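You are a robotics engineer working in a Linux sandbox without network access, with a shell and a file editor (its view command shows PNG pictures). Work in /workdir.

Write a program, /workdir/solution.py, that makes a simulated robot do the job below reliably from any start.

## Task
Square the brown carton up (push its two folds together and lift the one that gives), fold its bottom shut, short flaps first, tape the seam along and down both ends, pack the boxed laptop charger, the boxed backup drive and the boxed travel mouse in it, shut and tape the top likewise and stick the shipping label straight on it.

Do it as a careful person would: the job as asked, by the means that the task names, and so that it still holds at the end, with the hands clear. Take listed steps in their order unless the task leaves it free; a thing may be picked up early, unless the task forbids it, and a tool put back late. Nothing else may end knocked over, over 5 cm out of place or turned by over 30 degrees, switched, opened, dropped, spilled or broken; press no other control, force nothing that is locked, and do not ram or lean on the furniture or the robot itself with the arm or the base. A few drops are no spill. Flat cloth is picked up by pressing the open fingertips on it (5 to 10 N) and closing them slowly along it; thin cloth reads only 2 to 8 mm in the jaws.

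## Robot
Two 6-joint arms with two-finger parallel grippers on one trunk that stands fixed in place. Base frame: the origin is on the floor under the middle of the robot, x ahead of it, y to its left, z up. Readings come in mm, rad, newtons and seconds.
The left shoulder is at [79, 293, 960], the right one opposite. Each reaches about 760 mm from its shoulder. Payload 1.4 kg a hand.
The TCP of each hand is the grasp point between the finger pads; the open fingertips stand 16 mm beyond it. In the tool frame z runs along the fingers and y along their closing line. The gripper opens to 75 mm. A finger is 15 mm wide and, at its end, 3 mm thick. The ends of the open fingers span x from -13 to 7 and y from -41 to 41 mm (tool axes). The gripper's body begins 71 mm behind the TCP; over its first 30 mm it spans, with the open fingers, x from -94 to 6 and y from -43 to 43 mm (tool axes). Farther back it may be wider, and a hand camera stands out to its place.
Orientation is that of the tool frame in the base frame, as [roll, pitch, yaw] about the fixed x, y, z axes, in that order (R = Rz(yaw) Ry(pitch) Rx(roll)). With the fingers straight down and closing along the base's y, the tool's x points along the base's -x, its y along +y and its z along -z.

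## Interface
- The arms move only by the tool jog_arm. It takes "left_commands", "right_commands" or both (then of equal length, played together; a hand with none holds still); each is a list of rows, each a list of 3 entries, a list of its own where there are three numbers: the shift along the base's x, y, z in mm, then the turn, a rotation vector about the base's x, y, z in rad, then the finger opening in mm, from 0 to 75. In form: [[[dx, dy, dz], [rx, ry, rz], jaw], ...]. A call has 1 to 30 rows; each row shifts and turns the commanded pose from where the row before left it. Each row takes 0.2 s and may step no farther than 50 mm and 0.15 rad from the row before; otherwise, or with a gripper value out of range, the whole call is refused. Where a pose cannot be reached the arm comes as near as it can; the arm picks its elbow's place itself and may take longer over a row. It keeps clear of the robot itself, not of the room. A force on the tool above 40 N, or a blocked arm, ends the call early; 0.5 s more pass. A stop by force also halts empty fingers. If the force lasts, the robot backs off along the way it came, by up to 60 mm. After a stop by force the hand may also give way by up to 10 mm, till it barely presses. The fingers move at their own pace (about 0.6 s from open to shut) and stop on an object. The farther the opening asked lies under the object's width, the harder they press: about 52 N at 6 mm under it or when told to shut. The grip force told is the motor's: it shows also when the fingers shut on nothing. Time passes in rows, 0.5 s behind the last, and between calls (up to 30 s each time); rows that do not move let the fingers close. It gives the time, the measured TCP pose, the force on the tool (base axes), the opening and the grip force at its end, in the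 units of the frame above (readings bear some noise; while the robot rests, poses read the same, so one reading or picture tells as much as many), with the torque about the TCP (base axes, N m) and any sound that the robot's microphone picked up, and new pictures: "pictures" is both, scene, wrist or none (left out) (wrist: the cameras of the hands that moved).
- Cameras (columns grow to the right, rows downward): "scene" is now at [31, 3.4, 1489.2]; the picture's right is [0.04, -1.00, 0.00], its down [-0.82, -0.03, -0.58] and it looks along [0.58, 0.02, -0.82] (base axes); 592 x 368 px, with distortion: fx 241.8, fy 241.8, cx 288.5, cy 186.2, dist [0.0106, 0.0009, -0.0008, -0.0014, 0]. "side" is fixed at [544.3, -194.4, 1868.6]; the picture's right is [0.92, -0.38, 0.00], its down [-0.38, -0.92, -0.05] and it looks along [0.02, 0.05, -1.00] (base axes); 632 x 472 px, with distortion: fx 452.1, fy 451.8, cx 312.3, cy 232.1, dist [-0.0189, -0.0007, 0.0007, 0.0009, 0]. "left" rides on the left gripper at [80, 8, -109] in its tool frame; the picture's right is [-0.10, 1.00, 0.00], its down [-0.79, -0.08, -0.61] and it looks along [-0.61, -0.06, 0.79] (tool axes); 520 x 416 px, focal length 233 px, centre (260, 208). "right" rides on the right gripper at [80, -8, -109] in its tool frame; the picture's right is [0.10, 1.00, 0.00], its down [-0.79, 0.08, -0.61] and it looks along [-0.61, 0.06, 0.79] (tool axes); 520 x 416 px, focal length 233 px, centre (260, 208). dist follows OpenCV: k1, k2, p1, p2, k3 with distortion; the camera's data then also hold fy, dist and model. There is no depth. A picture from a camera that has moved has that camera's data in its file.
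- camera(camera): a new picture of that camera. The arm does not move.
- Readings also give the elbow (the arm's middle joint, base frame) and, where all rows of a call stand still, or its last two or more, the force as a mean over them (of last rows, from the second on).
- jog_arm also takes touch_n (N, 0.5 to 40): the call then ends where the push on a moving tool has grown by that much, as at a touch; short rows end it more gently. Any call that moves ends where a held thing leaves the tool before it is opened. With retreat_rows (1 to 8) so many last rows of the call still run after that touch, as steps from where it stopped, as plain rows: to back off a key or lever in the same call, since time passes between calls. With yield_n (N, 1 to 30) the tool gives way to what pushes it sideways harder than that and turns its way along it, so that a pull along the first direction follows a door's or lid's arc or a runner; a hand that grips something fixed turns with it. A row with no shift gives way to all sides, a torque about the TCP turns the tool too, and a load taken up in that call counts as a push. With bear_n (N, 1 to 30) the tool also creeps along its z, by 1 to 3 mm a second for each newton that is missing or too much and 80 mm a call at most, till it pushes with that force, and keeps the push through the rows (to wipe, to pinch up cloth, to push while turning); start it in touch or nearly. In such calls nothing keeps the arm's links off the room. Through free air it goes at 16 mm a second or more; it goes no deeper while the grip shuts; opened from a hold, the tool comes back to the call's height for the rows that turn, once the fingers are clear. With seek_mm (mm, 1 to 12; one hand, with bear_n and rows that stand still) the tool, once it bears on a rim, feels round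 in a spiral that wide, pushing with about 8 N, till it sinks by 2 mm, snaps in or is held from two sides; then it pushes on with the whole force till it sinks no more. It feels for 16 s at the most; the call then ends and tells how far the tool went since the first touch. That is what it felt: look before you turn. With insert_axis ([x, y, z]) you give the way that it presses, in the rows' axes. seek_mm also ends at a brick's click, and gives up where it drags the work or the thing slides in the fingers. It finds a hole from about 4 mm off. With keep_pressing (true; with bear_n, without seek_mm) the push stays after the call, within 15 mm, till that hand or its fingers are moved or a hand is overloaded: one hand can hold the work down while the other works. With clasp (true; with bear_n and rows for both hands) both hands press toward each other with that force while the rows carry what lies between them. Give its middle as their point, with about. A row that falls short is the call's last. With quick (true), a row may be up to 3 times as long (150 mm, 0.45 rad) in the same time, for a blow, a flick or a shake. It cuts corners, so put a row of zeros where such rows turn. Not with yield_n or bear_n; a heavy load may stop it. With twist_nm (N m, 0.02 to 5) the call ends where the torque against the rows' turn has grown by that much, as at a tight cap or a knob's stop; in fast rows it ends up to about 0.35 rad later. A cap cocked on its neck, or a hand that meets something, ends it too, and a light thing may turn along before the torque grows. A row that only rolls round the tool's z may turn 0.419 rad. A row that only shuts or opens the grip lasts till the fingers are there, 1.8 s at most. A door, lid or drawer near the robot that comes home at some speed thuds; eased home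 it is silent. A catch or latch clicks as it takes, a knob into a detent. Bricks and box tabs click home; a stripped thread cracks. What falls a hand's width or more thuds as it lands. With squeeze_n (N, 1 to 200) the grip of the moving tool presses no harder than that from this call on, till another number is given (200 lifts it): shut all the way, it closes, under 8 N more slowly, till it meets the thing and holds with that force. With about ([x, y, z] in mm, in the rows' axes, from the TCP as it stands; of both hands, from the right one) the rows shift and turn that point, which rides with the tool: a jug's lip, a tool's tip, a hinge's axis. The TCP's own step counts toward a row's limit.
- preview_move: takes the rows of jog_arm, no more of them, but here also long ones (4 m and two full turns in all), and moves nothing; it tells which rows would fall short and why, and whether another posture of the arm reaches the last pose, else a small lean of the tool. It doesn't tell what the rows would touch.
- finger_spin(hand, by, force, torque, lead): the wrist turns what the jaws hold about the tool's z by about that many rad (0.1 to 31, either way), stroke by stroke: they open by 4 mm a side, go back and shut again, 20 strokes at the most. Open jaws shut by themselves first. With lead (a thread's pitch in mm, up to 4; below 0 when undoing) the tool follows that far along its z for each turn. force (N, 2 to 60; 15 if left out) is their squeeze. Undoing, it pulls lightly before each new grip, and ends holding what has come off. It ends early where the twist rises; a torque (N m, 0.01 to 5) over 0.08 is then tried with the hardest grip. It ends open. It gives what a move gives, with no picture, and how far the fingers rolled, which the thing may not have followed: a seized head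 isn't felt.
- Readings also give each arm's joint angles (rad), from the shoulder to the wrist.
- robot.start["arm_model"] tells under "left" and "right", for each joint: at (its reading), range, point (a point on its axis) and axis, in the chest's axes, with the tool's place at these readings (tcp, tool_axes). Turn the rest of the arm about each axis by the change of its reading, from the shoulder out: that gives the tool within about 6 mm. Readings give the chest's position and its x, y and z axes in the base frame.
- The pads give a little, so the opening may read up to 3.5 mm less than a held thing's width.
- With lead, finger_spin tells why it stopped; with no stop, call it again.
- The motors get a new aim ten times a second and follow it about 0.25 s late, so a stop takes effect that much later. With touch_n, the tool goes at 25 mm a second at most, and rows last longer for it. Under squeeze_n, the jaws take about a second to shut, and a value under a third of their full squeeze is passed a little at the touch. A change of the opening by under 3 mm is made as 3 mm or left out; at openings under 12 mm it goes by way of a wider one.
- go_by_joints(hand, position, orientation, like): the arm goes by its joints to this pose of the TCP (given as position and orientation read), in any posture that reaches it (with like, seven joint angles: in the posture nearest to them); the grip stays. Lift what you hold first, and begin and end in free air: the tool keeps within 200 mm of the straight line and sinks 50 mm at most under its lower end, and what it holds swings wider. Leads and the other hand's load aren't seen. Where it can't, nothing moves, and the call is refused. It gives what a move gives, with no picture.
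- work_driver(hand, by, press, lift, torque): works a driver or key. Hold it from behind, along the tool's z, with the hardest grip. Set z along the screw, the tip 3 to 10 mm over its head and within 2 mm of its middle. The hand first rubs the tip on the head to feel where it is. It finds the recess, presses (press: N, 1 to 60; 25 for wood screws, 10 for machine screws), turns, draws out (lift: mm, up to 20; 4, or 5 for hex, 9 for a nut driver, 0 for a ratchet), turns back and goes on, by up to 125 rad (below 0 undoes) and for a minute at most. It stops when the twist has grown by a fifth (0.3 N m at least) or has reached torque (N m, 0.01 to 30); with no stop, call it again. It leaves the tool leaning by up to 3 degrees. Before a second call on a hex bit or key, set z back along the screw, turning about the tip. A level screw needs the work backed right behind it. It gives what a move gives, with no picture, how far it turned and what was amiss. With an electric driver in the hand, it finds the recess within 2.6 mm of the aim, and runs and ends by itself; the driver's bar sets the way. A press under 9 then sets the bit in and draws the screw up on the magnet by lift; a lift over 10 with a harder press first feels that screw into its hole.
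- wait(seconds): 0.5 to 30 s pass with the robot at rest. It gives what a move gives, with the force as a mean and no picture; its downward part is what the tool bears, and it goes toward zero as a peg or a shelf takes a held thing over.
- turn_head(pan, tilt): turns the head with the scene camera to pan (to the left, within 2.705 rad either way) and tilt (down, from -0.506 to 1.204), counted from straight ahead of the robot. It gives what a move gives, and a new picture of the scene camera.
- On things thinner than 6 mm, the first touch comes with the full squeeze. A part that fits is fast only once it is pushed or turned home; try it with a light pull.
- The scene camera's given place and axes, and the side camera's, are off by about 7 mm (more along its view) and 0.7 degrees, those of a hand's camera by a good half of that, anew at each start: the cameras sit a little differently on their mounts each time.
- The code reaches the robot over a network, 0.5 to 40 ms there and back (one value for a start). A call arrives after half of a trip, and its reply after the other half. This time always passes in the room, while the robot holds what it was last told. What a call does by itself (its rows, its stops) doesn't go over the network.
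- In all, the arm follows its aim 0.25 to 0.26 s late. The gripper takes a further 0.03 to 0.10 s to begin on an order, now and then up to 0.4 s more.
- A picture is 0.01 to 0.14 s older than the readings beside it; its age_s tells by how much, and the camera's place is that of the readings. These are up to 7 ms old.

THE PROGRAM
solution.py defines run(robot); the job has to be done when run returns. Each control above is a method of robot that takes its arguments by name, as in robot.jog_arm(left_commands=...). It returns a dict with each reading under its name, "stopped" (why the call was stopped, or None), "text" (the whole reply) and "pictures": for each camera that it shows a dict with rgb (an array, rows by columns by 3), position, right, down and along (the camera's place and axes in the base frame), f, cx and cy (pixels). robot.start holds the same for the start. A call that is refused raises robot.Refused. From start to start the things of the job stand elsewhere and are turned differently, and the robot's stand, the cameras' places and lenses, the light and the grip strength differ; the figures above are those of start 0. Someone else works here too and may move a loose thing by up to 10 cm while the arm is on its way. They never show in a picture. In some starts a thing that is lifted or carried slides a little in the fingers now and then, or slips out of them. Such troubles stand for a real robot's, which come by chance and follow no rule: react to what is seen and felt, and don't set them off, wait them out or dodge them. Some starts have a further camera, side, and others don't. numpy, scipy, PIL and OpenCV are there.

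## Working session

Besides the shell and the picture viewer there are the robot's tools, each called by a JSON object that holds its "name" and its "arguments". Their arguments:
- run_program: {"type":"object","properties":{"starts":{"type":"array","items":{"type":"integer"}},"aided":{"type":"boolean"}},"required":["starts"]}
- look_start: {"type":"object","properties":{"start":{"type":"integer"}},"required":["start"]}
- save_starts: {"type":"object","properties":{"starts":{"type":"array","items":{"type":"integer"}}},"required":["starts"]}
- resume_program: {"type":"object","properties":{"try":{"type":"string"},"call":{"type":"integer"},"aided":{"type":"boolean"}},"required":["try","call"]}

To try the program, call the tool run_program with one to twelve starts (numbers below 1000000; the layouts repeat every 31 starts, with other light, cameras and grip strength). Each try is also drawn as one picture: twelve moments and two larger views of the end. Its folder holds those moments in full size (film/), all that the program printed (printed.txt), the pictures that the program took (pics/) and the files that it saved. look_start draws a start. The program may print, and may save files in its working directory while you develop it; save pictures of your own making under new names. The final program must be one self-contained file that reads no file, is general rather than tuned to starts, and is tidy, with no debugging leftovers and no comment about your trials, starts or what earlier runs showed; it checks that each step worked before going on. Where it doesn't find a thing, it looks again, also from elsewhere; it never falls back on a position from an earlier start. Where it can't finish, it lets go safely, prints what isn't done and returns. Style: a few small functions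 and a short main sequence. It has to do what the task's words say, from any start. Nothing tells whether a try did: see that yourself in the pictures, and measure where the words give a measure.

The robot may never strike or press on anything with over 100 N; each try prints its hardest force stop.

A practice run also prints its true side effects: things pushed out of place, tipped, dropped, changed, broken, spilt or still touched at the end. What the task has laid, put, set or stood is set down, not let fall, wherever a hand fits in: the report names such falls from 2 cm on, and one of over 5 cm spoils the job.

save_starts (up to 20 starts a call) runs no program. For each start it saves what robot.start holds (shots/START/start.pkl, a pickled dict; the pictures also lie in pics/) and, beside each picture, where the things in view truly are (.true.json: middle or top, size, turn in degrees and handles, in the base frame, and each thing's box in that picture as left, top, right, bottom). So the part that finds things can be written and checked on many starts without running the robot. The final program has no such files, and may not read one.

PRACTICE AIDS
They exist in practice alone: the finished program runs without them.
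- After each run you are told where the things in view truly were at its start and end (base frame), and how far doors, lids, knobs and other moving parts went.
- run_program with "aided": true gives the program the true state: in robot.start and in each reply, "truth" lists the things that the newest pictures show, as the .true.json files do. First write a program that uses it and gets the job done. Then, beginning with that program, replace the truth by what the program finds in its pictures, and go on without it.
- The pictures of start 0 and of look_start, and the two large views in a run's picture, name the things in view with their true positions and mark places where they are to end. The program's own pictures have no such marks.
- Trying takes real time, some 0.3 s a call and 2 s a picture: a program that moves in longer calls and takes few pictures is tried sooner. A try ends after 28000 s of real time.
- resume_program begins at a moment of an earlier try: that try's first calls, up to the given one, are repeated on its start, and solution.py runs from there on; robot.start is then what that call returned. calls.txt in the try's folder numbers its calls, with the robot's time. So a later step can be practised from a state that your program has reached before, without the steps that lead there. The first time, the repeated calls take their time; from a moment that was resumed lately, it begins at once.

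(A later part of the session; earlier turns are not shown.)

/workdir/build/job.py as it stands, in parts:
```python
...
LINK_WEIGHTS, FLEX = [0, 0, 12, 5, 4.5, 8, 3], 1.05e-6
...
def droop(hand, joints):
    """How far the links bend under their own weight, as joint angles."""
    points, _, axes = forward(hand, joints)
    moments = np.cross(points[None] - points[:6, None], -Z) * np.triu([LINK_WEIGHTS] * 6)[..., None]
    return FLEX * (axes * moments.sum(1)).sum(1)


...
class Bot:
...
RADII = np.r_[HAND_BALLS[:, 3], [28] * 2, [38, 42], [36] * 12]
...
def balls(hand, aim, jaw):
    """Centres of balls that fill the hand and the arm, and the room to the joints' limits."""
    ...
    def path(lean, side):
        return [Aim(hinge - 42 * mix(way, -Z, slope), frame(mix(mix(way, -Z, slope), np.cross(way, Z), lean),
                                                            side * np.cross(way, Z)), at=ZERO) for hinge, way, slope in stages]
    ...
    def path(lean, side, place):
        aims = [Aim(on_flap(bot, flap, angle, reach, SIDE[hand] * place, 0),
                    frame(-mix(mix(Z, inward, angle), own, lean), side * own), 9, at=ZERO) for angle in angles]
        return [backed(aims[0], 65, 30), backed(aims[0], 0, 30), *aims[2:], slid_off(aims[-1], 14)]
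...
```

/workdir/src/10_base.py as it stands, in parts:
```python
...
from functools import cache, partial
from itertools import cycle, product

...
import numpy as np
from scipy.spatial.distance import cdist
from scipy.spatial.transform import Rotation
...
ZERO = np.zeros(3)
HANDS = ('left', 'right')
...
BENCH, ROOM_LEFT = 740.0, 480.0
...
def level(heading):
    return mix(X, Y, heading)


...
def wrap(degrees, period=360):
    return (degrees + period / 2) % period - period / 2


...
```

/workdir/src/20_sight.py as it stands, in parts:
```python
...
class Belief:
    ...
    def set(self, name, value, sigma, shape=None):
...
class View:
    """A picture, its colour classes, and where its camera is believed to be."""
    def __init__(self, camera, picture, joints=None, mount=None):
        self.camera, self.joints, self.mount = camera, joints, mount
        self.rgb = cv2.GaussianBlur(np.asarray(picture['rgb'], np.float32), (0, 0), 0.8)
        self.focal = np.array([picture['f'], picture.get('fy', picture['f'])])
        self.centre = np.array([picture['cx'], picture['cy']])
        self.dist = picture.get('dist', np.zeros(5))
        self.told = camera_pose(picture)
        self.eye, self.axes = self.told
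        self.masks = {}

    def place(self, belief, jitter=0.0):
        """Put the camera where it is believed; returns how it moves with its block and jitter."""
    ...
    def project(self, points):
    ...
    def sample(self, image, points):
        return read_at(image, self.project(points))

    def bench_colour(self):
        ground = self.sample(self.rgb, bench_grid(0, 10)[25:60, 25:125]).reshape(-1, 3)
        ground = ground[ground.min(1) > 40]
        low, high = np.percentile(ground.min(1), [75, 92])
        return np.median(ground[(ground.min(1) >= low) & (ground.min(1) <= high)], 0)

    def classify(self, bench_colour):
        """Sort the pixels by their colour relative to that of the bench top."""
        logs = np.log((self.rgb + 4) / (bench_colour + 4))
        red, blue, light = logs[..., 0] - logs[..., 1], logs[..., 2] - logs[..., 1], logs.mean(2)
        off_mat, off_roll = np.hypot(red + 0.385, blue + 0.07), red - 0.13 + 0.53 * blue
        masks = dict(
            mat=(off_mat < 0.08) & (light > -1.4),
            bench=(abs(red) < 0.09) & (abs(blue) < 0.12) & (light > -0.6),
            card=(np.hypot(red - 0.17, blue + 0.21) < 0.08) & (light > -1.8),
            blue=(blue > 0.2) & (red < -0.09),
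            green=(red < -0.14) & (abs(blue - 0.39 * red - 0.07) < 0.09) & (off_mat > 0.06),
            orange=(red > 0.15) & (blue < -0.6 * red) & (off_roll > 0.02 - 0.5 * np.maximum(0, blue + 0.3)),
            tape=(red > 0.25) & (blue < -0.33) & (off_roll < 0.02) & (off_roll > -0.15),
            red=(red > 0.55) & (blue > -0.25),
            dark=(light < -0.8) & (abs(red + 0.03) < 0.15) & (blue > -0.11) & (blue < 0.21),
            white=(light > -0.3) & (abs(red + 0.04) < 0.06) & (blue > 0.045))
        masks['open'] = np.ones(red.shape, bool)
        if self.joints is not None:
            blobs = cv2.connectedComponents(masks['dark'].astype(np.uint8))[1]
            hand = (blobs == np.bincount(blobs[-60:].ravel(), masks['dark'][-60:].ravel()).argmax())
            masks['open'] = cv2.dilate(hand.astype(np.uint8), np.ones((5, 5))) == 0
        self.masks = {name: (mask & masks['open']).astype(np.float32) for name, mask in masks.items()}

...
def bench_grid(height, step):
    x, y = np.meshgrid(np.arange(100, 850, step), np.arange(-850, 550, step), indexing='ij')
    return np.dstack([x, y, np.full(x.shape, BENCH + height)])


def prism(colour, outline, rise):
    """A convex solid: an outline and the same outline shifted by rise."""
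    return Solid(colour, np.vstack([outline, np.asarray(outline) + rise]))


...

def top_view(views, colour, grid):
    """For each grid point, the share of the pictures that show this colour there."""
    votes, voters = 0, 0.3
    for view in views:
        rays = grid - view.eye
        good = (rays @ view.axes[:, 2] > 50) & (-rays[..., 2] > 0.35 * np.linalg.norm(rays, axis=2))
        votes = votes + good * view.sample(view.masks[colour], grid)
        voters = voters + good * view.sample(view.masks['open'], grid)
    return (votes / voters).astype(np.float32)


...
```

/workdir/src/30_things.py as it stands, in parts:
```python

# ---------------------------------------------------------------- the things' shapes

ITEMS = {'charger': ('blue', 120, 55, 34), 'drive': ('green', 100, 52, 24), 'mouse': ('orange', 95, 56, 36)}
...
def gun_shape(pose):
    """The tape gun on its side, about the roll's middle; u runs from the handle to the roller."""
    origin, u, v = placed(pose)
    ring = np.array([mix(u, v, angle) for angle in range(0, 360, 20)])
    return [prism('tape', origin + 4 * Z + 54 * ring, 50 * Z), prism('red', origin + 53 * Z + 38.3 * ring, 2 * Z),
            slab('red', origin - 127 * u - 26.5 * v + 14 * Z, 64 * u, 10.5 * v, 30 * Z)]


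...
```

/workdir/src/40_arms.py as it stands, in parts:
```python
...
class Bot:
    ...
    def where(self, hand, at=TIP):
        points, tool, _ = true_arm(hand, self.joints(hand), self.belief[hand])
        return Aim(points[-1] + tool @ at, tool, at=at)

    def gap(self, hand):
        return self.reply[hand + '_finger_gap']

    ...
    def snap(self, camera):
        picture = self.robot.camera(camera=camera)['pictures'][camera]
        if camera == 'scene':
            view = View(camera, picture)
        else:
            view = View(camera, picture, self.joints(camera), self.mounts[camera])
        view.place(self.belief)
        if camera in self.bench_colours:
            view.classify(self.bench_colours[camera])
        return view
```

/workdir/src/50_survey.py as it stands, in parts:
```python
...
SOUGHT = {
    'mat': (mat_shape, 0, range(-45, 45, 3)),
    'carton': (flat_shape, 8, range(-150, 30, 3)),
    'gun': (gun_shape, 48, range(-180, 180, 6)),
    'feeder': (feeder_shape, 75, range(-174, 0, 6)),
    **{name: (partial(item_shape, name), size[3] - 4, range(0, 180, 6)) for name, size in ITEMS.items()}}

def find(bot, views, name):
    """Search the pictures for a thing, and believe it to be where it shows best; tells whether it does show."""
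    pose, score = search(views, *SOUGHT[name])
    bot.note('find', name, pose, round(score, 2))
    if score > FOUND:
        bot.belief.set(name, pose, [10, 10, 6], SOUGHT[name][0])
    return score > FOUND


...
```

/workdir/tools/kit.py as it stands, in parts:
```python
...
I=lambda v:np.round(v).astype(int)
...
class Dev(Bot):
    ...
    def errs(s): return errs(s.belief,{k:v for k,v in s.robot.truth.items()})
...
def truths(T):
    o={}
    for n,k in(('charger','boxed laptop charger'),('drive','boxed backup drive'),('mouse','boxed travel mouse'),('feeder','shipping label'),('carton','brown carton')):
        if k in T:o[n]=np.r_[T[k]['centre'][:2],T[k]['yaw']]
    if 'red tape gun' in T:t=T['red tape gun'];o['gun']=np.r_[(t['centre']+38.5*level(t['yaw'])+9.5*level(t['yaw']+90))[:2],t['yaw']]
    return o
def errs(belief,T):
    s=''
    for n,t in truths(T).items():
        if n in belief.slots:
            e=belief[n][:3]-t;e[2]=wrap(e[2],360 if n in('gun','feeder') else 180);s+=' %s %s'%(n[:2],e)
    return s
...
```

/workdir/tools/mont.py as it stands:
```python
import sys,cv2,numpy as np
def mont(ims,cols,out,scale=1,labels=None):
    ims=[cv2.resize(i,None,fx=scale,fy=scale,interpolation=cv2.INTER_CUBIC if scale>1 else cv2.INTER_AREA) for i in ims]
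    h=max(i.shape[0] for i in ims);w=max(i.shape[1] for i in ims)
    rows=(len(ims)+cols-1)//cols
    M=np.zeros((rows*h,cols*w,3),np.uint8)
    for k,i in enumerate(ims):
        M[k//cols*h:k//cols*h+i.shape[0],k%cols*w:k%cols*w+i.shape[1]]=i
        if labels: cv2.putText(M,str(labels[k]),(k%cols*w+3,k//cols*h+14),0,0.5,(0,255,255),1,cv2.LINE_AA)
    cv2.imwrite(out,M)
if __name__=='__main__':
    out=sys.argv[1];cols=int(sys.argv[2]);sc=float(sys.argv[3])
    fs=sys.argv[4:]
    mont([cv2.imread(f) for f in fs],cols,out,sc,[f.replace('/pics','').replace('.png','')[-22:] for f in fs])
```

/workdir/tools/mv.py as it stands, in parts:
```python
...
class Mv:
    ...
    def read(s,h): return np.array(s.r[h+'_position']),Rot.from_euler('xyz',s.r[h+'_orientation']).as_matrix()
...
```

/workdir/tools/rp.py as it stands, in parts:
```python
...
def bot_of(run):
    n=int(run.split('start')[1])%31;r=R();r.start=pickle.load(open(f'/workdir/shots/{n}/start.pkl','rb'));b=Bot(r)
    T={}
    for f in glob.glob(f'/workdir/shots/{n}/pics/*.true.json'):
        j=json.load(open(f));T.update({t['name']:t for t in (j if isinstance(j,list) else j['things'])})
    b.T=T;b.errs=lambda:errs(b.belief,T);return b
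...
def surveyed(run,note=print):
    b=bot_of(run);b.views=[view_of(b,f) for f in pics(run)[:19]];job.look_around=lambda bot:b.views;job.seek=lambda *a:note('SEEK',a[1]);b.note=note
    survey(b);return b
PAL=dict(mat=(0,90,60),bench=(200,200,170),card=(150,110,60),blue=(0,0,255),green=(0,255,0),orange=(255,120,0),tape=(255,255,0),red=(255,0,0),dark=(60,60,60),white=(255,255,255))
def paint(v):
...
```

View /workdir/v/g.png

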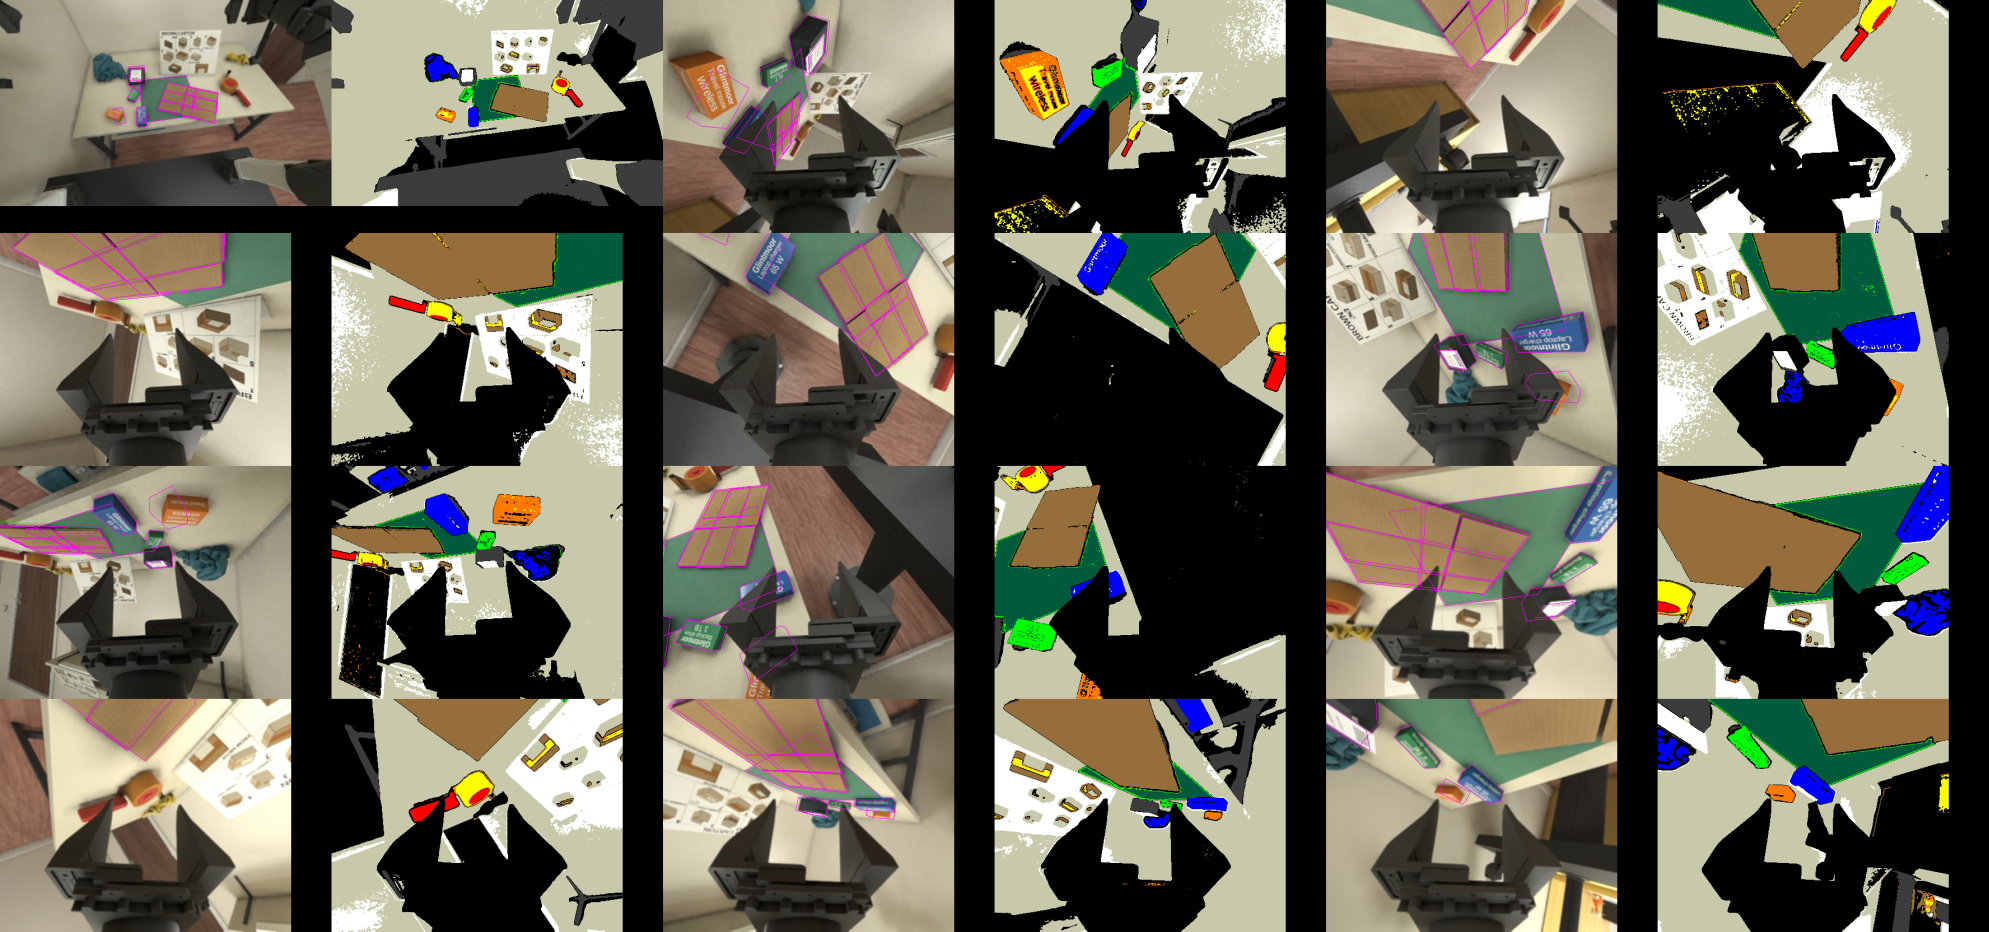

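```bash
cd /workdir; python3 - <<'EOF'
import re
p='src/20_sight.py';s=open(p).read()
a=s.index('def top_view');b=s.index("# ---------------------------------------------------------------- the things' shapes") if "the things' shapes" in s else len(s)
s=s[:a]+'''def top_view(views, colours, heights):
    """For each place on the bench, the share of the pictures that show these colours over it at both heights."""
    grids = [bench_grid(height - BENCH, 5) for height in heights]
    votes, voters = 0, 0.3
    for view in views:
        rays, mask = grids[1] - view.eye, np.max([view.masks[colour] for colour in colours], 0)
        good = (rays @ view.axes[:, 2] > 50) & (-rays[..., 2] > 0.35 * np.linalg.norm(rays, axis=2))
        good = good * np.min([view.sample(view.masks['open'], grid) for grid in grids], 0)
        votes = votes + good * np.min([view.sample(mask, grid) for grid in grids], 0)
        voters = voters + good
    return (votes / voters).astype(np.float32)


def parts_of(solids):
    """The corners of a thing's parts: of its solids that share a colour and a level."""
    return [(colour, np.vstack([solid.corners for solid in group])) for (colour, _), group in
            groupby(solids, lambda solid: (solid.colour, solid.corners[:, 2].mean() // 20))]


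def search(views, shape, turns):
    """Slide and turn a shape's top view over the bench; returns its best [x, y, turn] and score."""
    parts, best = parts_of(shape(ZERO)), (None, -np.inf)
    maps = [top_view(views, [colour for colour, _ in parts[k:]], np.percentile(corners[:, 2], [25, 75]))
            for k, (_, corners) in enumerate(parts)]
    half = int(max(np.hypot(*corners[:, :2].T).max() for _, corners in parts) / 5) + 6
    for angle in turns:
        score = 0
        for seen, (_, corners) in zip(maps, parts_of(shape([0, 0, angle]))):
            hull = cv2.convexHull(np.round((corners[:, 1::-1] / 5 + half) * 8).astype(np.int32))
            stamp = cv2.fillConvexPoly(np.zeros((2 * half + 1,) * 2, np.float32), hull, 1.0, shift=3)
            rim = cv2.dilate(stamp, np.ones((7, 7))) - stamp
            score = score + cv2.filter2D(seen, -1, (stamp - rim) / stamp.sum() / len(parts), borderType=cv2.BORDER_CONSTANT)
        if score.max() > best[1]:
            best = np.r_[bench_grid(0, 5).reshape(-1, 3)[score.argmax(), :2], angle], score.max()
    return best
'''+s[b:]
s=s.replace('''            orange=(red > 0.15) & (blue < -0.6 * red) & (off_roll > 0.02 - 0.5 * np.maximum(0, blue + 0.3)),
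            tape=(red > 0.25) & (blue < -0.33) & (off_roll < 0.02) & (off_roll > -0.15),
''','''            orange=(red > 0.15) & (blue < -0.6 * red) & (off_roll > np.interp(blue, [-0.34, -0.3, 0], [-0.15, 0.02, -0.13]))
            & ((red > 0.25) | (blue > -0.33)),
''')
s=s.replace('''        masks['open'] = np.ones(red.shape, bool)
        if self.joints''','''        for colour in ('blue', 'green', 'orange'):
            masks[colour] = binary_fill_holes(masks[colour])
        masks['open'] = self.unhidden
        if self.joints''')
s=s.replace("masks['open'] = cv2.dilate(hand.astype(np.uint8), np.ones((5, 5))) == 0","masks['open'] = self.unhidden & (cv2.dilate(hand.astype(np.uint8), np.ones((5, 5))) == 0)")
s=s.replace("        self.masks = {}\n","        self.masks, self.unhidden = {}, np.ones(self.rgb.shape[:2], bool)\n")
s=s.replace('''    def bench_colour(self):''','''    def hide(self, centres, radii):
        """Leave out what some balls cover."""
        covered, depths = np.zeros(self.unhidden.shape, np.uint8), (centres - self.eye) @ self.axes[:, 2]
        for pixel, radius, depth in zip(self.project(centres), radii, depths):
            if depth > radius + 20:
                cv2.circle(covered, tuple(pixel.round().astype(int).tolist()), int(self.focal[0] * radius / depth + 2), 1, -1)
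        self.unhidden &= covered == 0

    def bench_colour(self):''')
open(p,'w').write(s)
p='src/10_base.py';s=open(p).read()
s=s.replace('import cycle, product','import cycle, groupby, product').replace('from scipy.spatial.distance','from scipy.ndimage import binary_fill_holes\nfrom scipy.spatial.distance')
open(p,'w').write(s)
p='src/30_things.py';s=open(p).read()
s=s.replace("prism('tape',","prism('orange',");open(p,'w').write(s)
p='src/40_arms.py';s=open(p).read()
s=s.replace('''        view.place(self.belief)
''','''        view.place(self.belief)
        for hand in set(HANDS) - {camera}:
            view.hide(balls(hand, self.where(hand), self.gap(hand))[0], RADII)
''');open(p,'w').write(s)
p='src/50_survey.py';s=open(p).read()
a=s.index("    'mat': (mat_shape, 0");b=s.index('def find(')
s=s[:a]+'''    'mat': (mat_shape, range(-45, 45, 3)),
    'carton': (flat_shape, range(-150, 30, 3)),
    'gun': (gun_shape, range(-180, 180, 6)),
    'feeder': (feeder_shape, range(-174, 0, 6)),
    **{name: (partial(item_shape, name), range(0, 180, 6)) for name in ITEMS}}


'''+s[b:];open(p,'w').write(s)
EOF
sed -i "s/tape=(255,255,0),//" tools/rp.py; python3 tools/build.py
cat > tools/f1.py <<'EOF'
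import sys; sys.path.insert(0,'/workdir/tools')
from rp import *
res={}
for k in range(31):
    b=bot_of('start%d'%k);v=View('scene',b.robot.start['pictures']['scene']);v.place(b.belief)
    for h in HANDS: v.hide(balls(h,b.where(h),75)[0],RADII)
    v.classify(v.bench_colour());T=truths(b.T)
    for n in SOUGHT:
        p,s=search([v],*SOUGHT[n])
        if n in T:
            e=p-T[n];e[2]=wrap(e[2],360 if n in('gun','feeder') else 180);res.setdefault(n,[]).append((s,np.hypot(*e[:2]),abs(e[2]),k))
for n,r in res.items():
    r=np.array(r);print(n,'score %',I(100*np.percentile(r[:,0],[0,10,50,100])),'bad',[(int(k),round(s,2),int(d),int(a)) for s,d,a,k in r if d>30 or a>12])
EOF
python3 tools/f1.py; cat > tools/f2.py <<'EOF'
import sys; sys.path.insert(0,'/workdir/tools')
from rp import *
for d in sorted(glob.glob('/workdir/runs/%s_*'%sys.argv[1])):
    N=[];b=surveyed(os.path.basename(d),lambda *a:N.append(a));print(d[-8:],[n[1][:2]+str(int(100*n[3])) for n in N if n[0]=='find'],[int(100*x) for n in N if isinstance(n[0],dict) for x in n[0].values()],b.errs(),[n for n in N if n[0]=='SEEK'])
EOF
python3 tools/f2.py 107
```

```text
carton score % [20 21 40 55] bad []
feeder score % [18 33 41 59] bad [(1, np.float64(0.42), 930, 0), (4, np.float64(0.41), 862, 77), (5, np.float64(0.35), 924, 9), (7, np.float64(0.34), 445, 18), (10, np.float64(0.31), 398, 7), (11, np.float64(0.4), 318, 0), (13, np.float64(0.39), 878, 102), (14, np.float64(0.46), 443, 38), (15, np.float64(0.44), 859, 1), (16, np.float64(0.35), 880, 0), (17, np.float64(0.26), 488, 2), (18, np.float64(0.39), 447, 16), (19, np.float64(0.41), 803, 83), (21, np.float64(0.37), 880, 0), (22, np.float64(0.18), 610, 69), (24, np.float64(0.41), 947, 84), (25, np.float64(0.34), 733, 80), (27, np.float64(0.33), 796, 80),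 (28, np.float64(0.39), 280, 13), (29, np.float64(0.35), 881, 10), (30, np.float64(0.4), 445, 82)]
charger score % [ 3 24 62 70] bad [(16, np.float64(0.24), 21, 21), (17, np.float64(0.03), 38, 0), (21, np.float64(0.33), 31, 4), (22, np.float64(0.4), 40, 5), (29, np.float64(0.28), 37, 8)]
drive score % [ 5  8 31 67] bad [(1, np.float64(0.27), 50, 58), (6, np.float64(0.44), 18, 15), (7, np.float64(0.32), 4, 17), (8, np.float64(0.42), 141, 62), (10, np.float64(0.18), 43, 67), (11, np.float64(0.05), 111, 15), (13, np.float64(0.09), 54, 78), (14, np.float64(0.07), 381, 74), (15, np.float64(0.08), 138, 72), (16, np.float64(0.11), 62, 39), (17, np.float64(0.12), 140, 32), (19, np.float64(0.28), 36, 10), (21, np.float64(0.1), 166, 37), (22, np.float64(0.44), 397, 84), (23, np.float64(0.08), 191, 58), (25, np.float64(0.17), 20, 35), (26, np.float64(0.53), 215, 6), (27, np.float64(0.09), 128, 76), (28, np.float64(0.31), 34, 3), (29, np.float64(0.07), 51, 28), (30, np.float64(0.24), 18, 45)]
mouse score % [ 0  6 51 70] bad [(5, np.float64(0.18), 773, 77), (6, np.float64(0.22), 49, 86), (8, np.float64(0.06), 14, 17), (9, np.float64(0.11), 69, 76), (12, np.float64(0.47), 806, 12), (15, np.float64(0.22), 25, 20), (17, np.float64(0.1), 286, 69), (22, np.float64(0.01), 811, 29), (23, np.float64(0.04), 27, 60), (25, np.float64(0.0), 100, 62), (26, np.float64(0.2), 29, 66), (27, np.float64(0.41), 39, 56)]
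gun score % [36 38 46 46] bad []
7_start0 ['ma25', 'ca68', 'gu57', 'fe66', 'ch81', 'dr75', 'mo78'] [66, 61, 62, 20, 72, 56, 57]  ch [-2.6  4.6  0.4] dr [-2.7  4.8  0.1] mo [-2.9  5.8 -0.2] fe [-3.5  5.4  0.1] ca [-2.   4.5  0.5] []
_start13 ['ma24', 'ca70', 'gu54', 'fe75', 'ch83', 'dr68', 'mo77'] [73, 55, 59, 31, 70, 41, 47]  ch [ 6.2 -0.6  0.4] dr [ 7.2 -0.5  0.2] mo [6.2 0.2 0.4] fe [6.1 0.4 0.7] []
7_start2 ['ma25', 'ca70', 'gu57', 'fe77', 'ch81', 'dr75', 'mo80'] [75, 59, 57, 34, 66, 57, 64]  ch [ 2.1 -1.1 -0.4] dr [ 2.2 -0.9 -0.5] mo [ 2.8  0.4 -0.1] fe [ 2.2 -1.3 -0.1] ca [ 2.5 -1.2 -0.6] []
_start25 ['ma33', 'ca67', 'gu48', 'fe65', 'ch86', 'dr68', 'mo77'] [70, 62, 60, 25, 62, 45, 68]  ch [-3.  -3.2 -1.1] dr [-2.1 -4.2 -1.3] mo [-1.2 -2.7 -0.9] fe [ 9.  -6.5  0.1] []
7_start4 ['ma24', 'ca71', 'gu54', 'fe73', 'ch80', 'dr80', 'mo81'] [66, 63, 65, 32, 72, 51, 65]  ch [-1.5  7.7  0.5] dr [-1.3  9.2  0.7] mo [-3.2  9.   0.9] fe [-1.4 10.6  1. ] ca [0.8 8.5 0.2] []
7_start9 ['ma22', 'ca68', 'gu52', 'fe74', 'ch84', 'dr76', 'mo77'] [53, 60, 59, 40, 57, 45, 63]  ch [-7.4  1.1  0.4] dr [-6.9  1.6 -0.3] mo [-7.9  1.  -0.4] fe [-7.8  1.7  0.9] ca [-6.2  0.5  0.4] []
```

```bash
cd /workdir; f(){ sed -E 's/ +/ /g; s/\[ /[/g' | cut -c1-170; }; echo 13; grep -B6 -A3 "TROUBLE" runs/107_start13/log.txt | f; tail -14 runs/107_start13/log.txt | f; echo 4; awk '/MARK 5/{p=1} p' runs/107_start4/log.txt | f; grep -B3 "MARK 5" runs/107_start4/log.txt | f; python3 tools/mont.py v/g.png 4 .9 $(ls runs/107_start13/pics/*.png | tail -4) $(ls runs/107_start4/pics/*.png | tail -5 | head -3) $(ls runs/107_start4/pics/*.png | tail -1)
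```

```text
13
 # ease left 10 (-62, 55, -65)
go:847 360 l [415 -61 789] e [1 1 -21] [4 -1 0] F [0 0 0] g0 
 # confirm carton 0.77 [440.9 -183.4 -91.7] [440. -185. -93.]
 # fit 0.38 [440.2 -183.3 -93.2]
stop_low_:1189 362 l [413 -61 736] e [-4 0 -10] [2 1 0] F [-4 14 24] g0 
stop_low_:1190 364 l [412 -60 731] e [-5 1 -9] [2 2 0] F [-4 17 33] g0 
 TROUBLE stopped in row 3 (left hand): the force on the tool passed its limit at 44 N (the readings are from [] [array([413, -66, 741])]
 # RETRY carton stopped in row 3 (left hand): the force on the tool passed its limit at 44 N (the readings are from after the stop); the commanded pose is now the measure
let_go:1004 366 l [414 -72 745] e [0 -6 4] [-2 0 0] F [-1 3 11] g15 
succeeds:28 368 l [399 -36 790] e [-1 2 -12] [1 0 0] F [1 -1 -1] g15 
go:847 505 r [360 -269 1051] e [1 -3 2] [-1 -1 -1] F [-1 0 0] g75 
watch:971 506 l [385 -44 1038] e [-5 5 -11] [1 -1 1] F [-1 1 -1] g75 
watch:971 506 r [360 -269 1051] e [1 -3 2] [-1 -1 -1] F [0 0 0] g75 
 # watch 0.62 [461.2 -172.7 131. -20.6 0. 0.1 0.8 -4.2] ERR along -0.5 across -8.1 yaw 0.1
 > done 2 [395 -194 861] yaw -49.0 tilt 90 bbf=-4.2 lw=68.9 
MARK 2 stand it bottom up call 270 t 507.1
go:847 510 r [440 -299 1334] e [0 1 -3] [-1 1 0] F [0 0 -1] g75 
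 # ease left 14 (-50, 50, -1)
go:847 513 l [307 -105 1008] e [-7 5 -14] [2 0 0] F [1 -2 2] g30 
 # fit 0.41 [461.8 -172.5 131.1 -21.3 -2.7 -0.6 2.8 -4.8] ERR along -0.7 across -7.5 yaw 0.2
pinch_fla:1384 515 l [334 -134 961] e [-7 7 -11] [2 0 1] F [-1 1 -1] g30 
pinch_fla:1385 517 l [334 -134 960] e [-7 7 -12] [2 0 1] F [0 0 0] g0 
FAILED Trouble('the flap is not in the fingers') [('steps', 127), ('shut_short_flaps', 1471), ('draw_to', 1459), ('pinch_flap', 1386)]
 > [414 -237 861] yaw -40.0 tilt 90 bbf=-4.2 lw=72.5 
4
MARK 5 tape the bottom call 378 t 670.5
 # ease left 12 (-40, 20, 0)
 # ease right 12 (80, 20, -180)
 # way left 0 -8 -7
go:847 676 l [329 -127 928] e [15 -27 88] [-17 -9 0] F [0 0 18] g0 
 # way right 1 5 6
go:846 682 r [529 -285 903] e [1 2 -6] [-1 -1 1] F [-2 1 0] g75 !!2
go:847 684 r [526 -282 838] e [3 0 -2] [-1 0 0] F [-2 1 0] g0 
 # clasp 0 [-10 -10 88] [-18 1 -9] [0 6 -53] [0 -1 5]
 TROUBLE stopped in row 10 (left hand): the force on the tool passed its limit at 51 N (the readings are from [] [array([351, -147, 916]), array([508, -272, 830])]
FAILED Trouble('stopped in row 10 (left hand): the force on the tool passed its limit at 51 N (the readings are from after the stop); the commanded pose is n [('steps', 1
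 > [395 -209 861] yaw -41.0 tilt 90 bbf=90.0 fbf=90.2 ftf=1.7 lbf=89.9 lw=87.5 rbf=89.9 
watch:971 669 r [342 -271 1044] e [4 2 -5] [0 0 0] F [0 0 0] g75 
 # watch 0.61 [451.1 -153.1 138.8 -2.6 81.9 87.9 90. 90.3] ERR along -2.2 across -0.9 yaw 0.3
 > done 5 [396 -206 861] yaw -42.0 tilt 90 bbf=90.0 fbf=90.2 lbf=89.9 lw=87.5 rbf=89.9 
MARK 5 tape the bottom call 378 t 670.5
```

View /workdir/v/g.png

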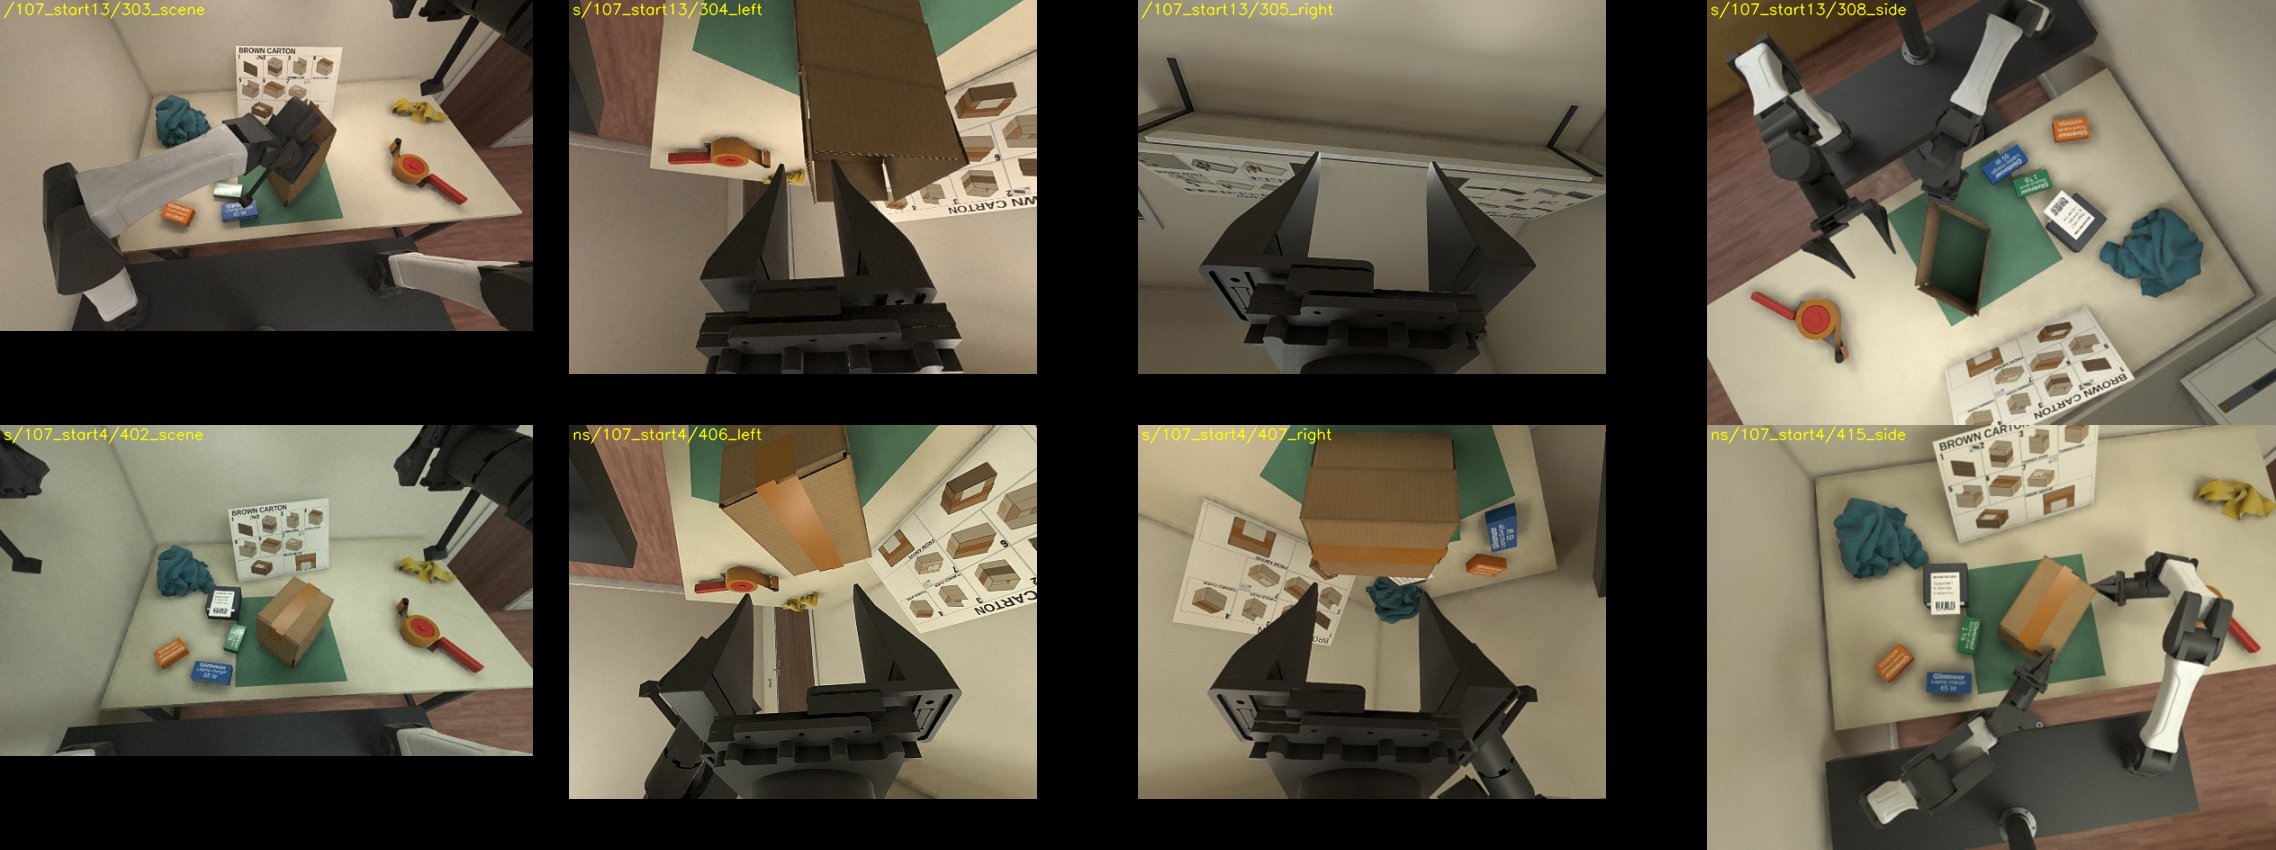

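```bash
cd /workdir; cat > tools/q1.py <<'EOF'
import sys; sys.path.insert(0,'/workdir/tools')
from kit import *
np.set_printoptions(precision=2)
for d in sorted(glob.glob('/workdir/runs/%s_*'%sys.argv[1])):
    Q=np.loadtxt(d+'/q.txt')
    for k,h in((1,'left'),(0,'right')):
        q=Q[(Q[:,0]==k)&(Q[:,25]<.1)];sent,read,pre,q0=q[:,1:7],q[:,7:13],q[:,13:19],q[:,19:25]
        ok=abs(read-sent).max(1)<np.radians(3.2);sent,read,pre,q0=sent[ok],read[ok],pre[ok],q0[ok]
        e=np.degrees(read-sent);g=np.array([droop(h,x)/FLEX for x in sent])/1000;out=[]
        mv=np.degrees(sent-q0)
        for j in range(6):
            use=abs(mv[:,j])>3;A=np.c_[g[use,j] if j else np.ones(use.sum()),np.sign(mv[use,j])];y=e[use,j]
            c=np.linalg.lstsq(A,y,rcond=None)[0];w=1/(1+((y-A@c)/.3)**2);c=np.linalg.lstsq(A*w[:,None],y*w,rcond=None)[0]
            out.append('%5.2f %5.2f r%.2f'%(c[0]*(np.mean(A[:,0])),c[1],1.48*np.median(abs(y-A@c))))
        print(d[-7:],h[0],len(e),' | '.join(out))
EOF
python3 tools/q1.py 107
```

```text
_start0 l 17 -0.02 -0.04 r0.12 | -0.11 -0.17 r0.25 |  0.03 -0.18 r0.16 |  0.12 -0.55 r0.26 |  0.06 -0.37 r0.12 |  0.00 -0.51 r0.18
_start0 r 61  0.01 -0.13 r0.22 |  0.78 -0.30 r0.61 | -0.51 -0.40 r0.80 |  0.03 -0.36 r0.64 |  0.00 -0.67 r0.22 | -0.07 -0.95 r0.55
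start13 l 34  0.06 -0.06 r0.09 | -0.13  0.03 r0.57 |  0.74  0.05 r1.03 | -0.13 -0.49 r0.70 |  0.10 -0.07 r0.73 | -0.01 -0.38 r0.21
start13 r 119  0.06 -0.14 r0.23 |  0.35 -0.35 r0.70 | -0.17 -0.30 r0.81 |  0.04 -0.64 r0.62 | -0.02 -0.74 r0.43 | -0.21 -0.75 r0.50
_start2 l 40  0.03 -0.06 r0.13 |  0.02 -0.23 r0.17 |  0.02 -0.06 r0.24 |  0.10 -0.63 r0.27 |  0.00 -0.59 r0.18 |  0.00 -0.76 r0.21
_start2 r 79  0.10 -0.05 r0.14 | -0.10 -0.13 r0.24 | -0.11 -0.01 r0.62 |  0.17 -0.43 r0.51 |  0.00 -0.69 r0.26 | -0.03 -0.72 r0.31
start25 l 42 -0.09 -0.06 r0.14 | -0.19 -0.29 r0.21 |  0.27 -0.32 r0.47 |  0.10 -0.62 r0.42 |  0.05 -0.47 r0.16 |  0.00 -0.57 r0.22
start25 r 83 -0.00 -0.03 r0.19 | -0.26 -0.26 r0.30 |  0.43 -0.21 r0.55 |  0.03 -0.70 r0.63 |  0.01 -0.61 r0.21 | -0.05 -0.51 r0.22
_start4 l 57  0.03 -0.03 r0.14 | -0.04 -0.27 r0.30 |  0.16 -0.23 r0.36 |  0.14 -0.60 r0.37 |  0.01 -0.58 r0.18 | -0.02 -0.57 r0.11
_start4 r 118  0.07 -0.08 r0.18 |  0.25 -0.12 r0.32 |  0.08 -0.14 r0.46 | -0.14 -0.58 r0.70 |  0.05 -0.45 r0.35 |  0.04 -0.68 r0.21
_start9 l 42 -0.01  0.04 r0.13 | -0.47 -0.24 r0.46 |  0.61 -0.34 r0.73 | -0.34 -0.74 r0.89 |  0.06 -0.30 r0.31 | -0.01 -0.51 r0.19
_start9 r 82  0.30 -0.12 r0.36 | -0.22 -0.07 r0.75 |  0.66 -0.45 r1.23 | -0.20 -0.69 r1.22 |  0.01 -0.49 r0.28 | -0.00 -0.49 r0.36
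```

```bash
cd /workdir; cat > /tmp/a.py <<'EOF'
import sys; sys.path.insert(0,'/workdir/tools')
from kit import *
for d,k,h,n in(('13',1,'left',40),('0',0,'right',28)):
    Q=np.loadtxt('/workdir/runs/107_start%s/q.txt'%d);q=Q[(Q[:,0]==k)&(Q[:,25]<.1)][:n];print(d,h)
    for r in q:
        sent,read,pre,q0=r[1:7],r[7:13],r[13:19],r[19:25]
        print(I(np.degrees(sent[1:4])),'mv',I(np.degrees(sent-q0)[1:4]),'e',I(10*np.degrees(read-sent)[1:4]),'h%d'%r[26])
EOF
python3 /tmp/a.py | tr -s ' ' | paste - - | column -t -s$'\t'
```

```text
bash: column: command not found
```

```bash
cd /workdir; python3 /tmp/a.py | tr -s ' ' | sed 's/\[ /[/g' | paste -d'|' - - ; grep -E "^(go|slide_fla|watch).* l " runs/107_start13/log.txt | awk '{print $2,$0}' | sed -E 's/.* ([0-9]+) l \[ *(.*)\] e \[ *([^]]*)\].*/\1:\3/' | tr -s ' ' | tr '\n' ';'
```

```text
13 left|[-17 77 31] mv [-37 -10 -42] e [3 1 8] h1
[9 134 -20] mv [26 57 -52] e [1 1 1] h2|[36 80 34] mv [27 -54 53] e [-5 8 -12] h2
[59 48 26] mv [23 -33 -6] e [0 -4 6] h2|[35 74 64] mv [-23 27 37] e [-2 5 -7] h2
[60 44 52] mv [25 -31 -11] e [-6 8 0] h2|[57 46 58] mv [-3 1 6] e [5 -3 0] h2
[23 103 13] mv [-34 58 -45] e [3 -3 9] h2|[-29 145 20] mv [-53 42 6] e [-1 -1 -5] h2
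[36 103 68] mv [65 -42 49] e [-3 3 -6] h2|[-17 77 31] mv [-53 -26 -36] e [0 0 9] h1
[-17 78 33] mv [0 1 0] e [-2 -1 -4] h1|[-21 127 52] mv [-4 49 20] e [-4 4 -6] h1
[-17 78 33] mv [4 -49 -19] e [-1 -1 9] h1|[-16 77 32] mv [1 0 -1] e [-1 1 10] h1
[-16 77 32] mv [0 0 -1] e [0 -2 8] h1|[-16 77 32] mv [0 0 -1] e [1 -3 7] h1
[76 24 65] mv [92 -52 32] e [-7 6 -2] h1|[80 31 54] mv [4 6 -10] e [-6 8 2] h1
[81 32 55] mv [0 0 0] e [-1 -2 -5] h3|[71 38 60] mv [-10 6 6] e [8 24 -41] h1
[-15 76 32] mv [-86 36 -25] e [-38 100 -67] h1|[-15 76 32] mv [4 -10 7] e [-39 101 -67] h1
[39 95 14] mv [58 9 -11] e [20 -6 -4] h1|[48 97 4] mv [7 2 -9] e [10 -6 11] h1
[49 95 5] mv [0 0 0] e [0 -2 -8] h3|[37 102 12] mv [-13 7 7] e [12 -2 -2] h1
[-15 76 31] mv [-53 -26 20] e [-15 32 -17] h1|[73 31 60] mv [90 -49 30] e [-11 32 -12] h1
[79 34 51] mv [7 0 -8] e [0 7 8] h1|[78 37 50] mv [-3 3 -2] e [4 3 -3] h1
[64 40 64] mv [-14 3 15] e [5 8 -5] h1|[-15 76 31] mv [-80 35 -32] e [-15 29 -4] h1
[-15 76 31] mv [1 -3 0] e [-15 29 -4] h1|[23 63 62] mv [39 -17 31] e [-25 53 -34] h1
[23 63 62] mv [3 -5 3] e [-25 52 -34] h1|[-15 77 31] mv [-35 9 -27] e [-12 30 -4] h1
[-15 77 31] mv [1 -3 0] e [-13 31 -5] h1|[26 58 63] mv [42 -22 33] e [-24 56 -41] h1
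[26 58 63] mv [2 -6 4] e [-24 56 -41] h1|0 right
[-17 77 31] mv [-27 -18 -44] e [2 -3 10] h1|[21 101 40] mv [38 24 8] e [-2 -4 0] h2
[63 44 74] mv [43 -56 34] e [-4 4 -3] h2|[21 110 23] mv [-42 65 -51] e [4 0 2] h2
[29 112 -24] mv [7 2 -47] e [0 -1 5] h2|[-3 143 -10] mv [-31 31 13] e [4 1 -8] h2
[-14 151 5] mv [-12 8 16] e [0 1 -9] h2|[43 65 64] mv [57 -86 59] e [-6 10 -11] h2
[11 108 61] mv [-32 42 -1] e [1 0 4] h2|[48 72 25] mv [37 -36 -37] e [-2 0 7] h2
[-17 77 31] mv [-65 5 5] e [1 -5 -2] h1|[-17 76 31] mv [0 0 0] e [0 2 0] h3
[8 15 87] mv [25 -62 55] e [-36 81 -49] h1|[-17 75 31] mv [-21 53 -51] e [0 9 8] h1
[13 95 42] mv [29 19 10] e [2 1 -4] h1|[-17 75 31] mv [-29 -20 -11] e [-2 14 2] h1
[47 65 57] mv [64 -12 26] e [5 -2 -1] h1|[53 74 42] mv [6 9 -15] e [6 -9 9] h1
[53 74 42] mv [-1 1 -1] e [8 -10 7] h3|[49 70 48] mv [-5 -3 5] e [15 -1 9] h1
[52 61 63] mv [1 -9 14] e [5 4 -6] h1|[53 63 61] mv [0 1 -2] e [5 1 -1] h1
[56 67 53] mv [3 4 -7] e [5 -4 -1] h1|[57 67 53] mv [0 1 0] e [5 -6 -3] h2
[57 67 53] mv [-1 1 0] e [8 -9 1] h3|[51 57 68] mv [-6 -9 15] e [7 7 -7] h1
[62 54 21] mv [10 -4 -46] e [9 -14 12] h1|[64 63 11] mv [1 10 -12] e [15 -19 11] h0
107:-1 1 4;112:0 0 0;116:-2 -1 -3;158:-2 0 -4;181:-1 0 -2;199:-1 1 -1;221:3 3 3;326:-1 -7 -39;338:-1 -7 -39;360:1 1 -21;375:-3 1 -12;392:-4 7 -10;439:-4 2 -15;449:-4 2 -15;456:-6 8 -11;460:-5 8 -10;465:-2 5 -18;492:-3 4 -17;502:-5 5 -11;506:-5 5 -11;513:-7 5 -14;
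```

```bash
cd /workdir; sed -n 44,52p runs/107_start0/calls.txt | cut -c1-220; grep -c . runs/107_start0/calls.txt; awk '/MARK 0/{p=1} p' runs/107_start0/log.txt | head -24 | sed -E 's/ +/ /g; s/\[ /[/g' | cut -c1-120; echo; awk '/MARK 0/{p=1} p' runs/107_start9/log.txt | grep " r \[" | head -24 | sed -E 's/ +/ /g; s/\[ /[/g' | cut -c1-120
```

```text
44 112.3 s jog_arm
45 115.7 s jog_arm
46 115.7 s camera
47 119.5 s jog_arm
48 119.6 s camera
49 123.4 s jog_arm
50 127.8 s jog_arm
51 127.8 s camera
52 127.8 s camera
141
MARK 0 find the things call 42 t 109.4
 # ease right -44 (-149, 90, 0)
 # RETRY gun the right hand finds no room
let_go:1004 111 r [438 -296 1332] e [1 0 -2] [0 0 0] F [0 0 1] g75 
succeeds:28 112 r [384 -296 1331] e [2 2 -20] [1 0 0] F [0 0 1] g75 !!-7
 # way right 0 2 3
go:847 116 r [441 -296 1325] e [2 4 -13] [1 2 1] F [1 -1 2] g75 
 # ease right 25 (0, 55, 0)
go:847 120 r [418 -529 957] e [2 1 -2] [0 0 -1] F [0 0 -1] g75 
go:847 123 r [441 -296 1325] e [2 4 -12] [0 2 1] F [0 0 0] g75 
 # find gun [560. -530. -6.] 0.33
 # ease right 10 (-3, 80, 0)
go:847 128 r [452 -550 850] e [0 1 -4] [0 0 -1] F [-2 2 -1] g60 
 # confirm gun 0.29 [558.9 -530.3 -3. ] [560. -530. -6.]
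 # fit 0.64 [558.6 -530.7 -2.8]
take_gun:1039 130 r [452 -551 767] e [1 1 -2] [0 1 -1] F [-1 0 1] g60 
take_gun:1040 132 r [453 -551 767] e [2 1 -2] [0 1 -1] F [1 0 4] g22 
take_gun:1045 134 r [453 -550 804] e [2 2 -10] [0 1 -1] F [2 0 -5] g22 
go:847 136 r [350 -682 826] e [0 1 -3] [0 1 -1] F [0 -1 -5] g22 
lay_gun:1050 137 r [349 -682 812] e [0 2 -2] [0 1 -1] F [0 0 -3] g22 
lay_gun:1051 139 r [359 -680 771] e [10 4 1] [1 -2 0] F [-2 -1 0] g22 
lay_gun:1053 140 r [358 -681 767] e [9 3 -2] [1 -2 -1] F [-1 0 3] g22 
lay_gun:1054 142 r [353 -683 765] e [4 1 -4] [0 0 -1] F [-1 1 1] g60 
lay_gun:1056 143 r [350 -678 843] e [1 5 -11] [1 1 -1] F [0 0 0] g60 

go:847 113 r [538 -583 859] e [0 -2 5] [-1 0 0] F [-3 2 0] g60 
take_gun:1039 116 r [539 -580 771] e [-1 2 2] [0 0 0] F [-1 0 1] g60 
take_gun:1040 118 r [540 -581 772] e [1 1 3] [0 0 0] F [-3 2 1] g22 
take_gun:1045 119 r [542 -582 809] e [3 0 -5] [0 0 0] F [2 -1 -5] g22 
go:847 122 r [347 -684 826] e [-2 0 -3] [0 0 -1] F [0 -1 -4] g22 
lay_gun:1050 123 r [347 -684 820] e [-2 0 6] [0 0 0] F [0 -1 -4] g22 
lay_gun:1051 125 r [349 -685 774] e [0 -1 4] [0 0 0] F [-2 -1 -1] g22 
lay_gun:1053 126 r [350 -685 774] e [1 -2 5] [0 0 0] F [-1 -1 7] g22 
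lay_gun:1054 128 r [349 -684 772] e [0 0 3] [0 0 0] F [0 0 1] g60 
lay_gun:1056 130 r [350 -683 847] e [1 1 -7] [0 0 0] F [0 -1 -2] g60 
go:846 135 r [729 -198 875] e [-5 3 0] [0 1 1] F [0 0 1] g60 
go:847 136 r [732 -210 795] e [-1 0 2] [0 1 1] F [-2 0 0] g0 
slide_fla:1150 138 r [717 -218 737] e [-4 0 -7] [0 1 0] F [3 1 -1] g0 
slide_fla:1151 145 r [601 -341 743] e [5 4 0] [0 -1 1] F [1 1 1] g0 
slide_fla:1152 147 r [632 -338 787] e [0 4 -7] [0 0 1] F [0 1 -1] g0 
go:847 151 r [441 -298 1340] e [1 2 2] [-1 -1 0] F [0 0 0] g0 
go:847 157 r [653 -182 791] e [-3 0 -3] [0 1 1] F [-1 0 1] g75 
slide_fla:1150 160 r [641 -181 737] e [-1 -1 -6] [0 1 0] F [2 0 0] g75 
slide_fla:1151 163 r [577 -166 745] e [7 -4 1] [0 -1 -1] F [2 -1 1] g75 
slide_fla:1152 165 r [608 -163 793] e [2 0 0] [0 -1 0] F [-2 0 0] g75 
go:847 170 r [441 -296 1339] e [2 3 1] [1 -1 0] F [1 0 -1] g75 
go:847 176 r [403 34 794] e [3 -2 0] [0 0 -1] F [0 0 0] g75 
let_go:1004 180 r [403 41 799] e [-1 -1 -1] [0 0 0] F [0 0 1] g75 
succeeds:28 182 r [400 12 854] e [0 5 -3] [1 0 0] F [1 0 0] g75 
```

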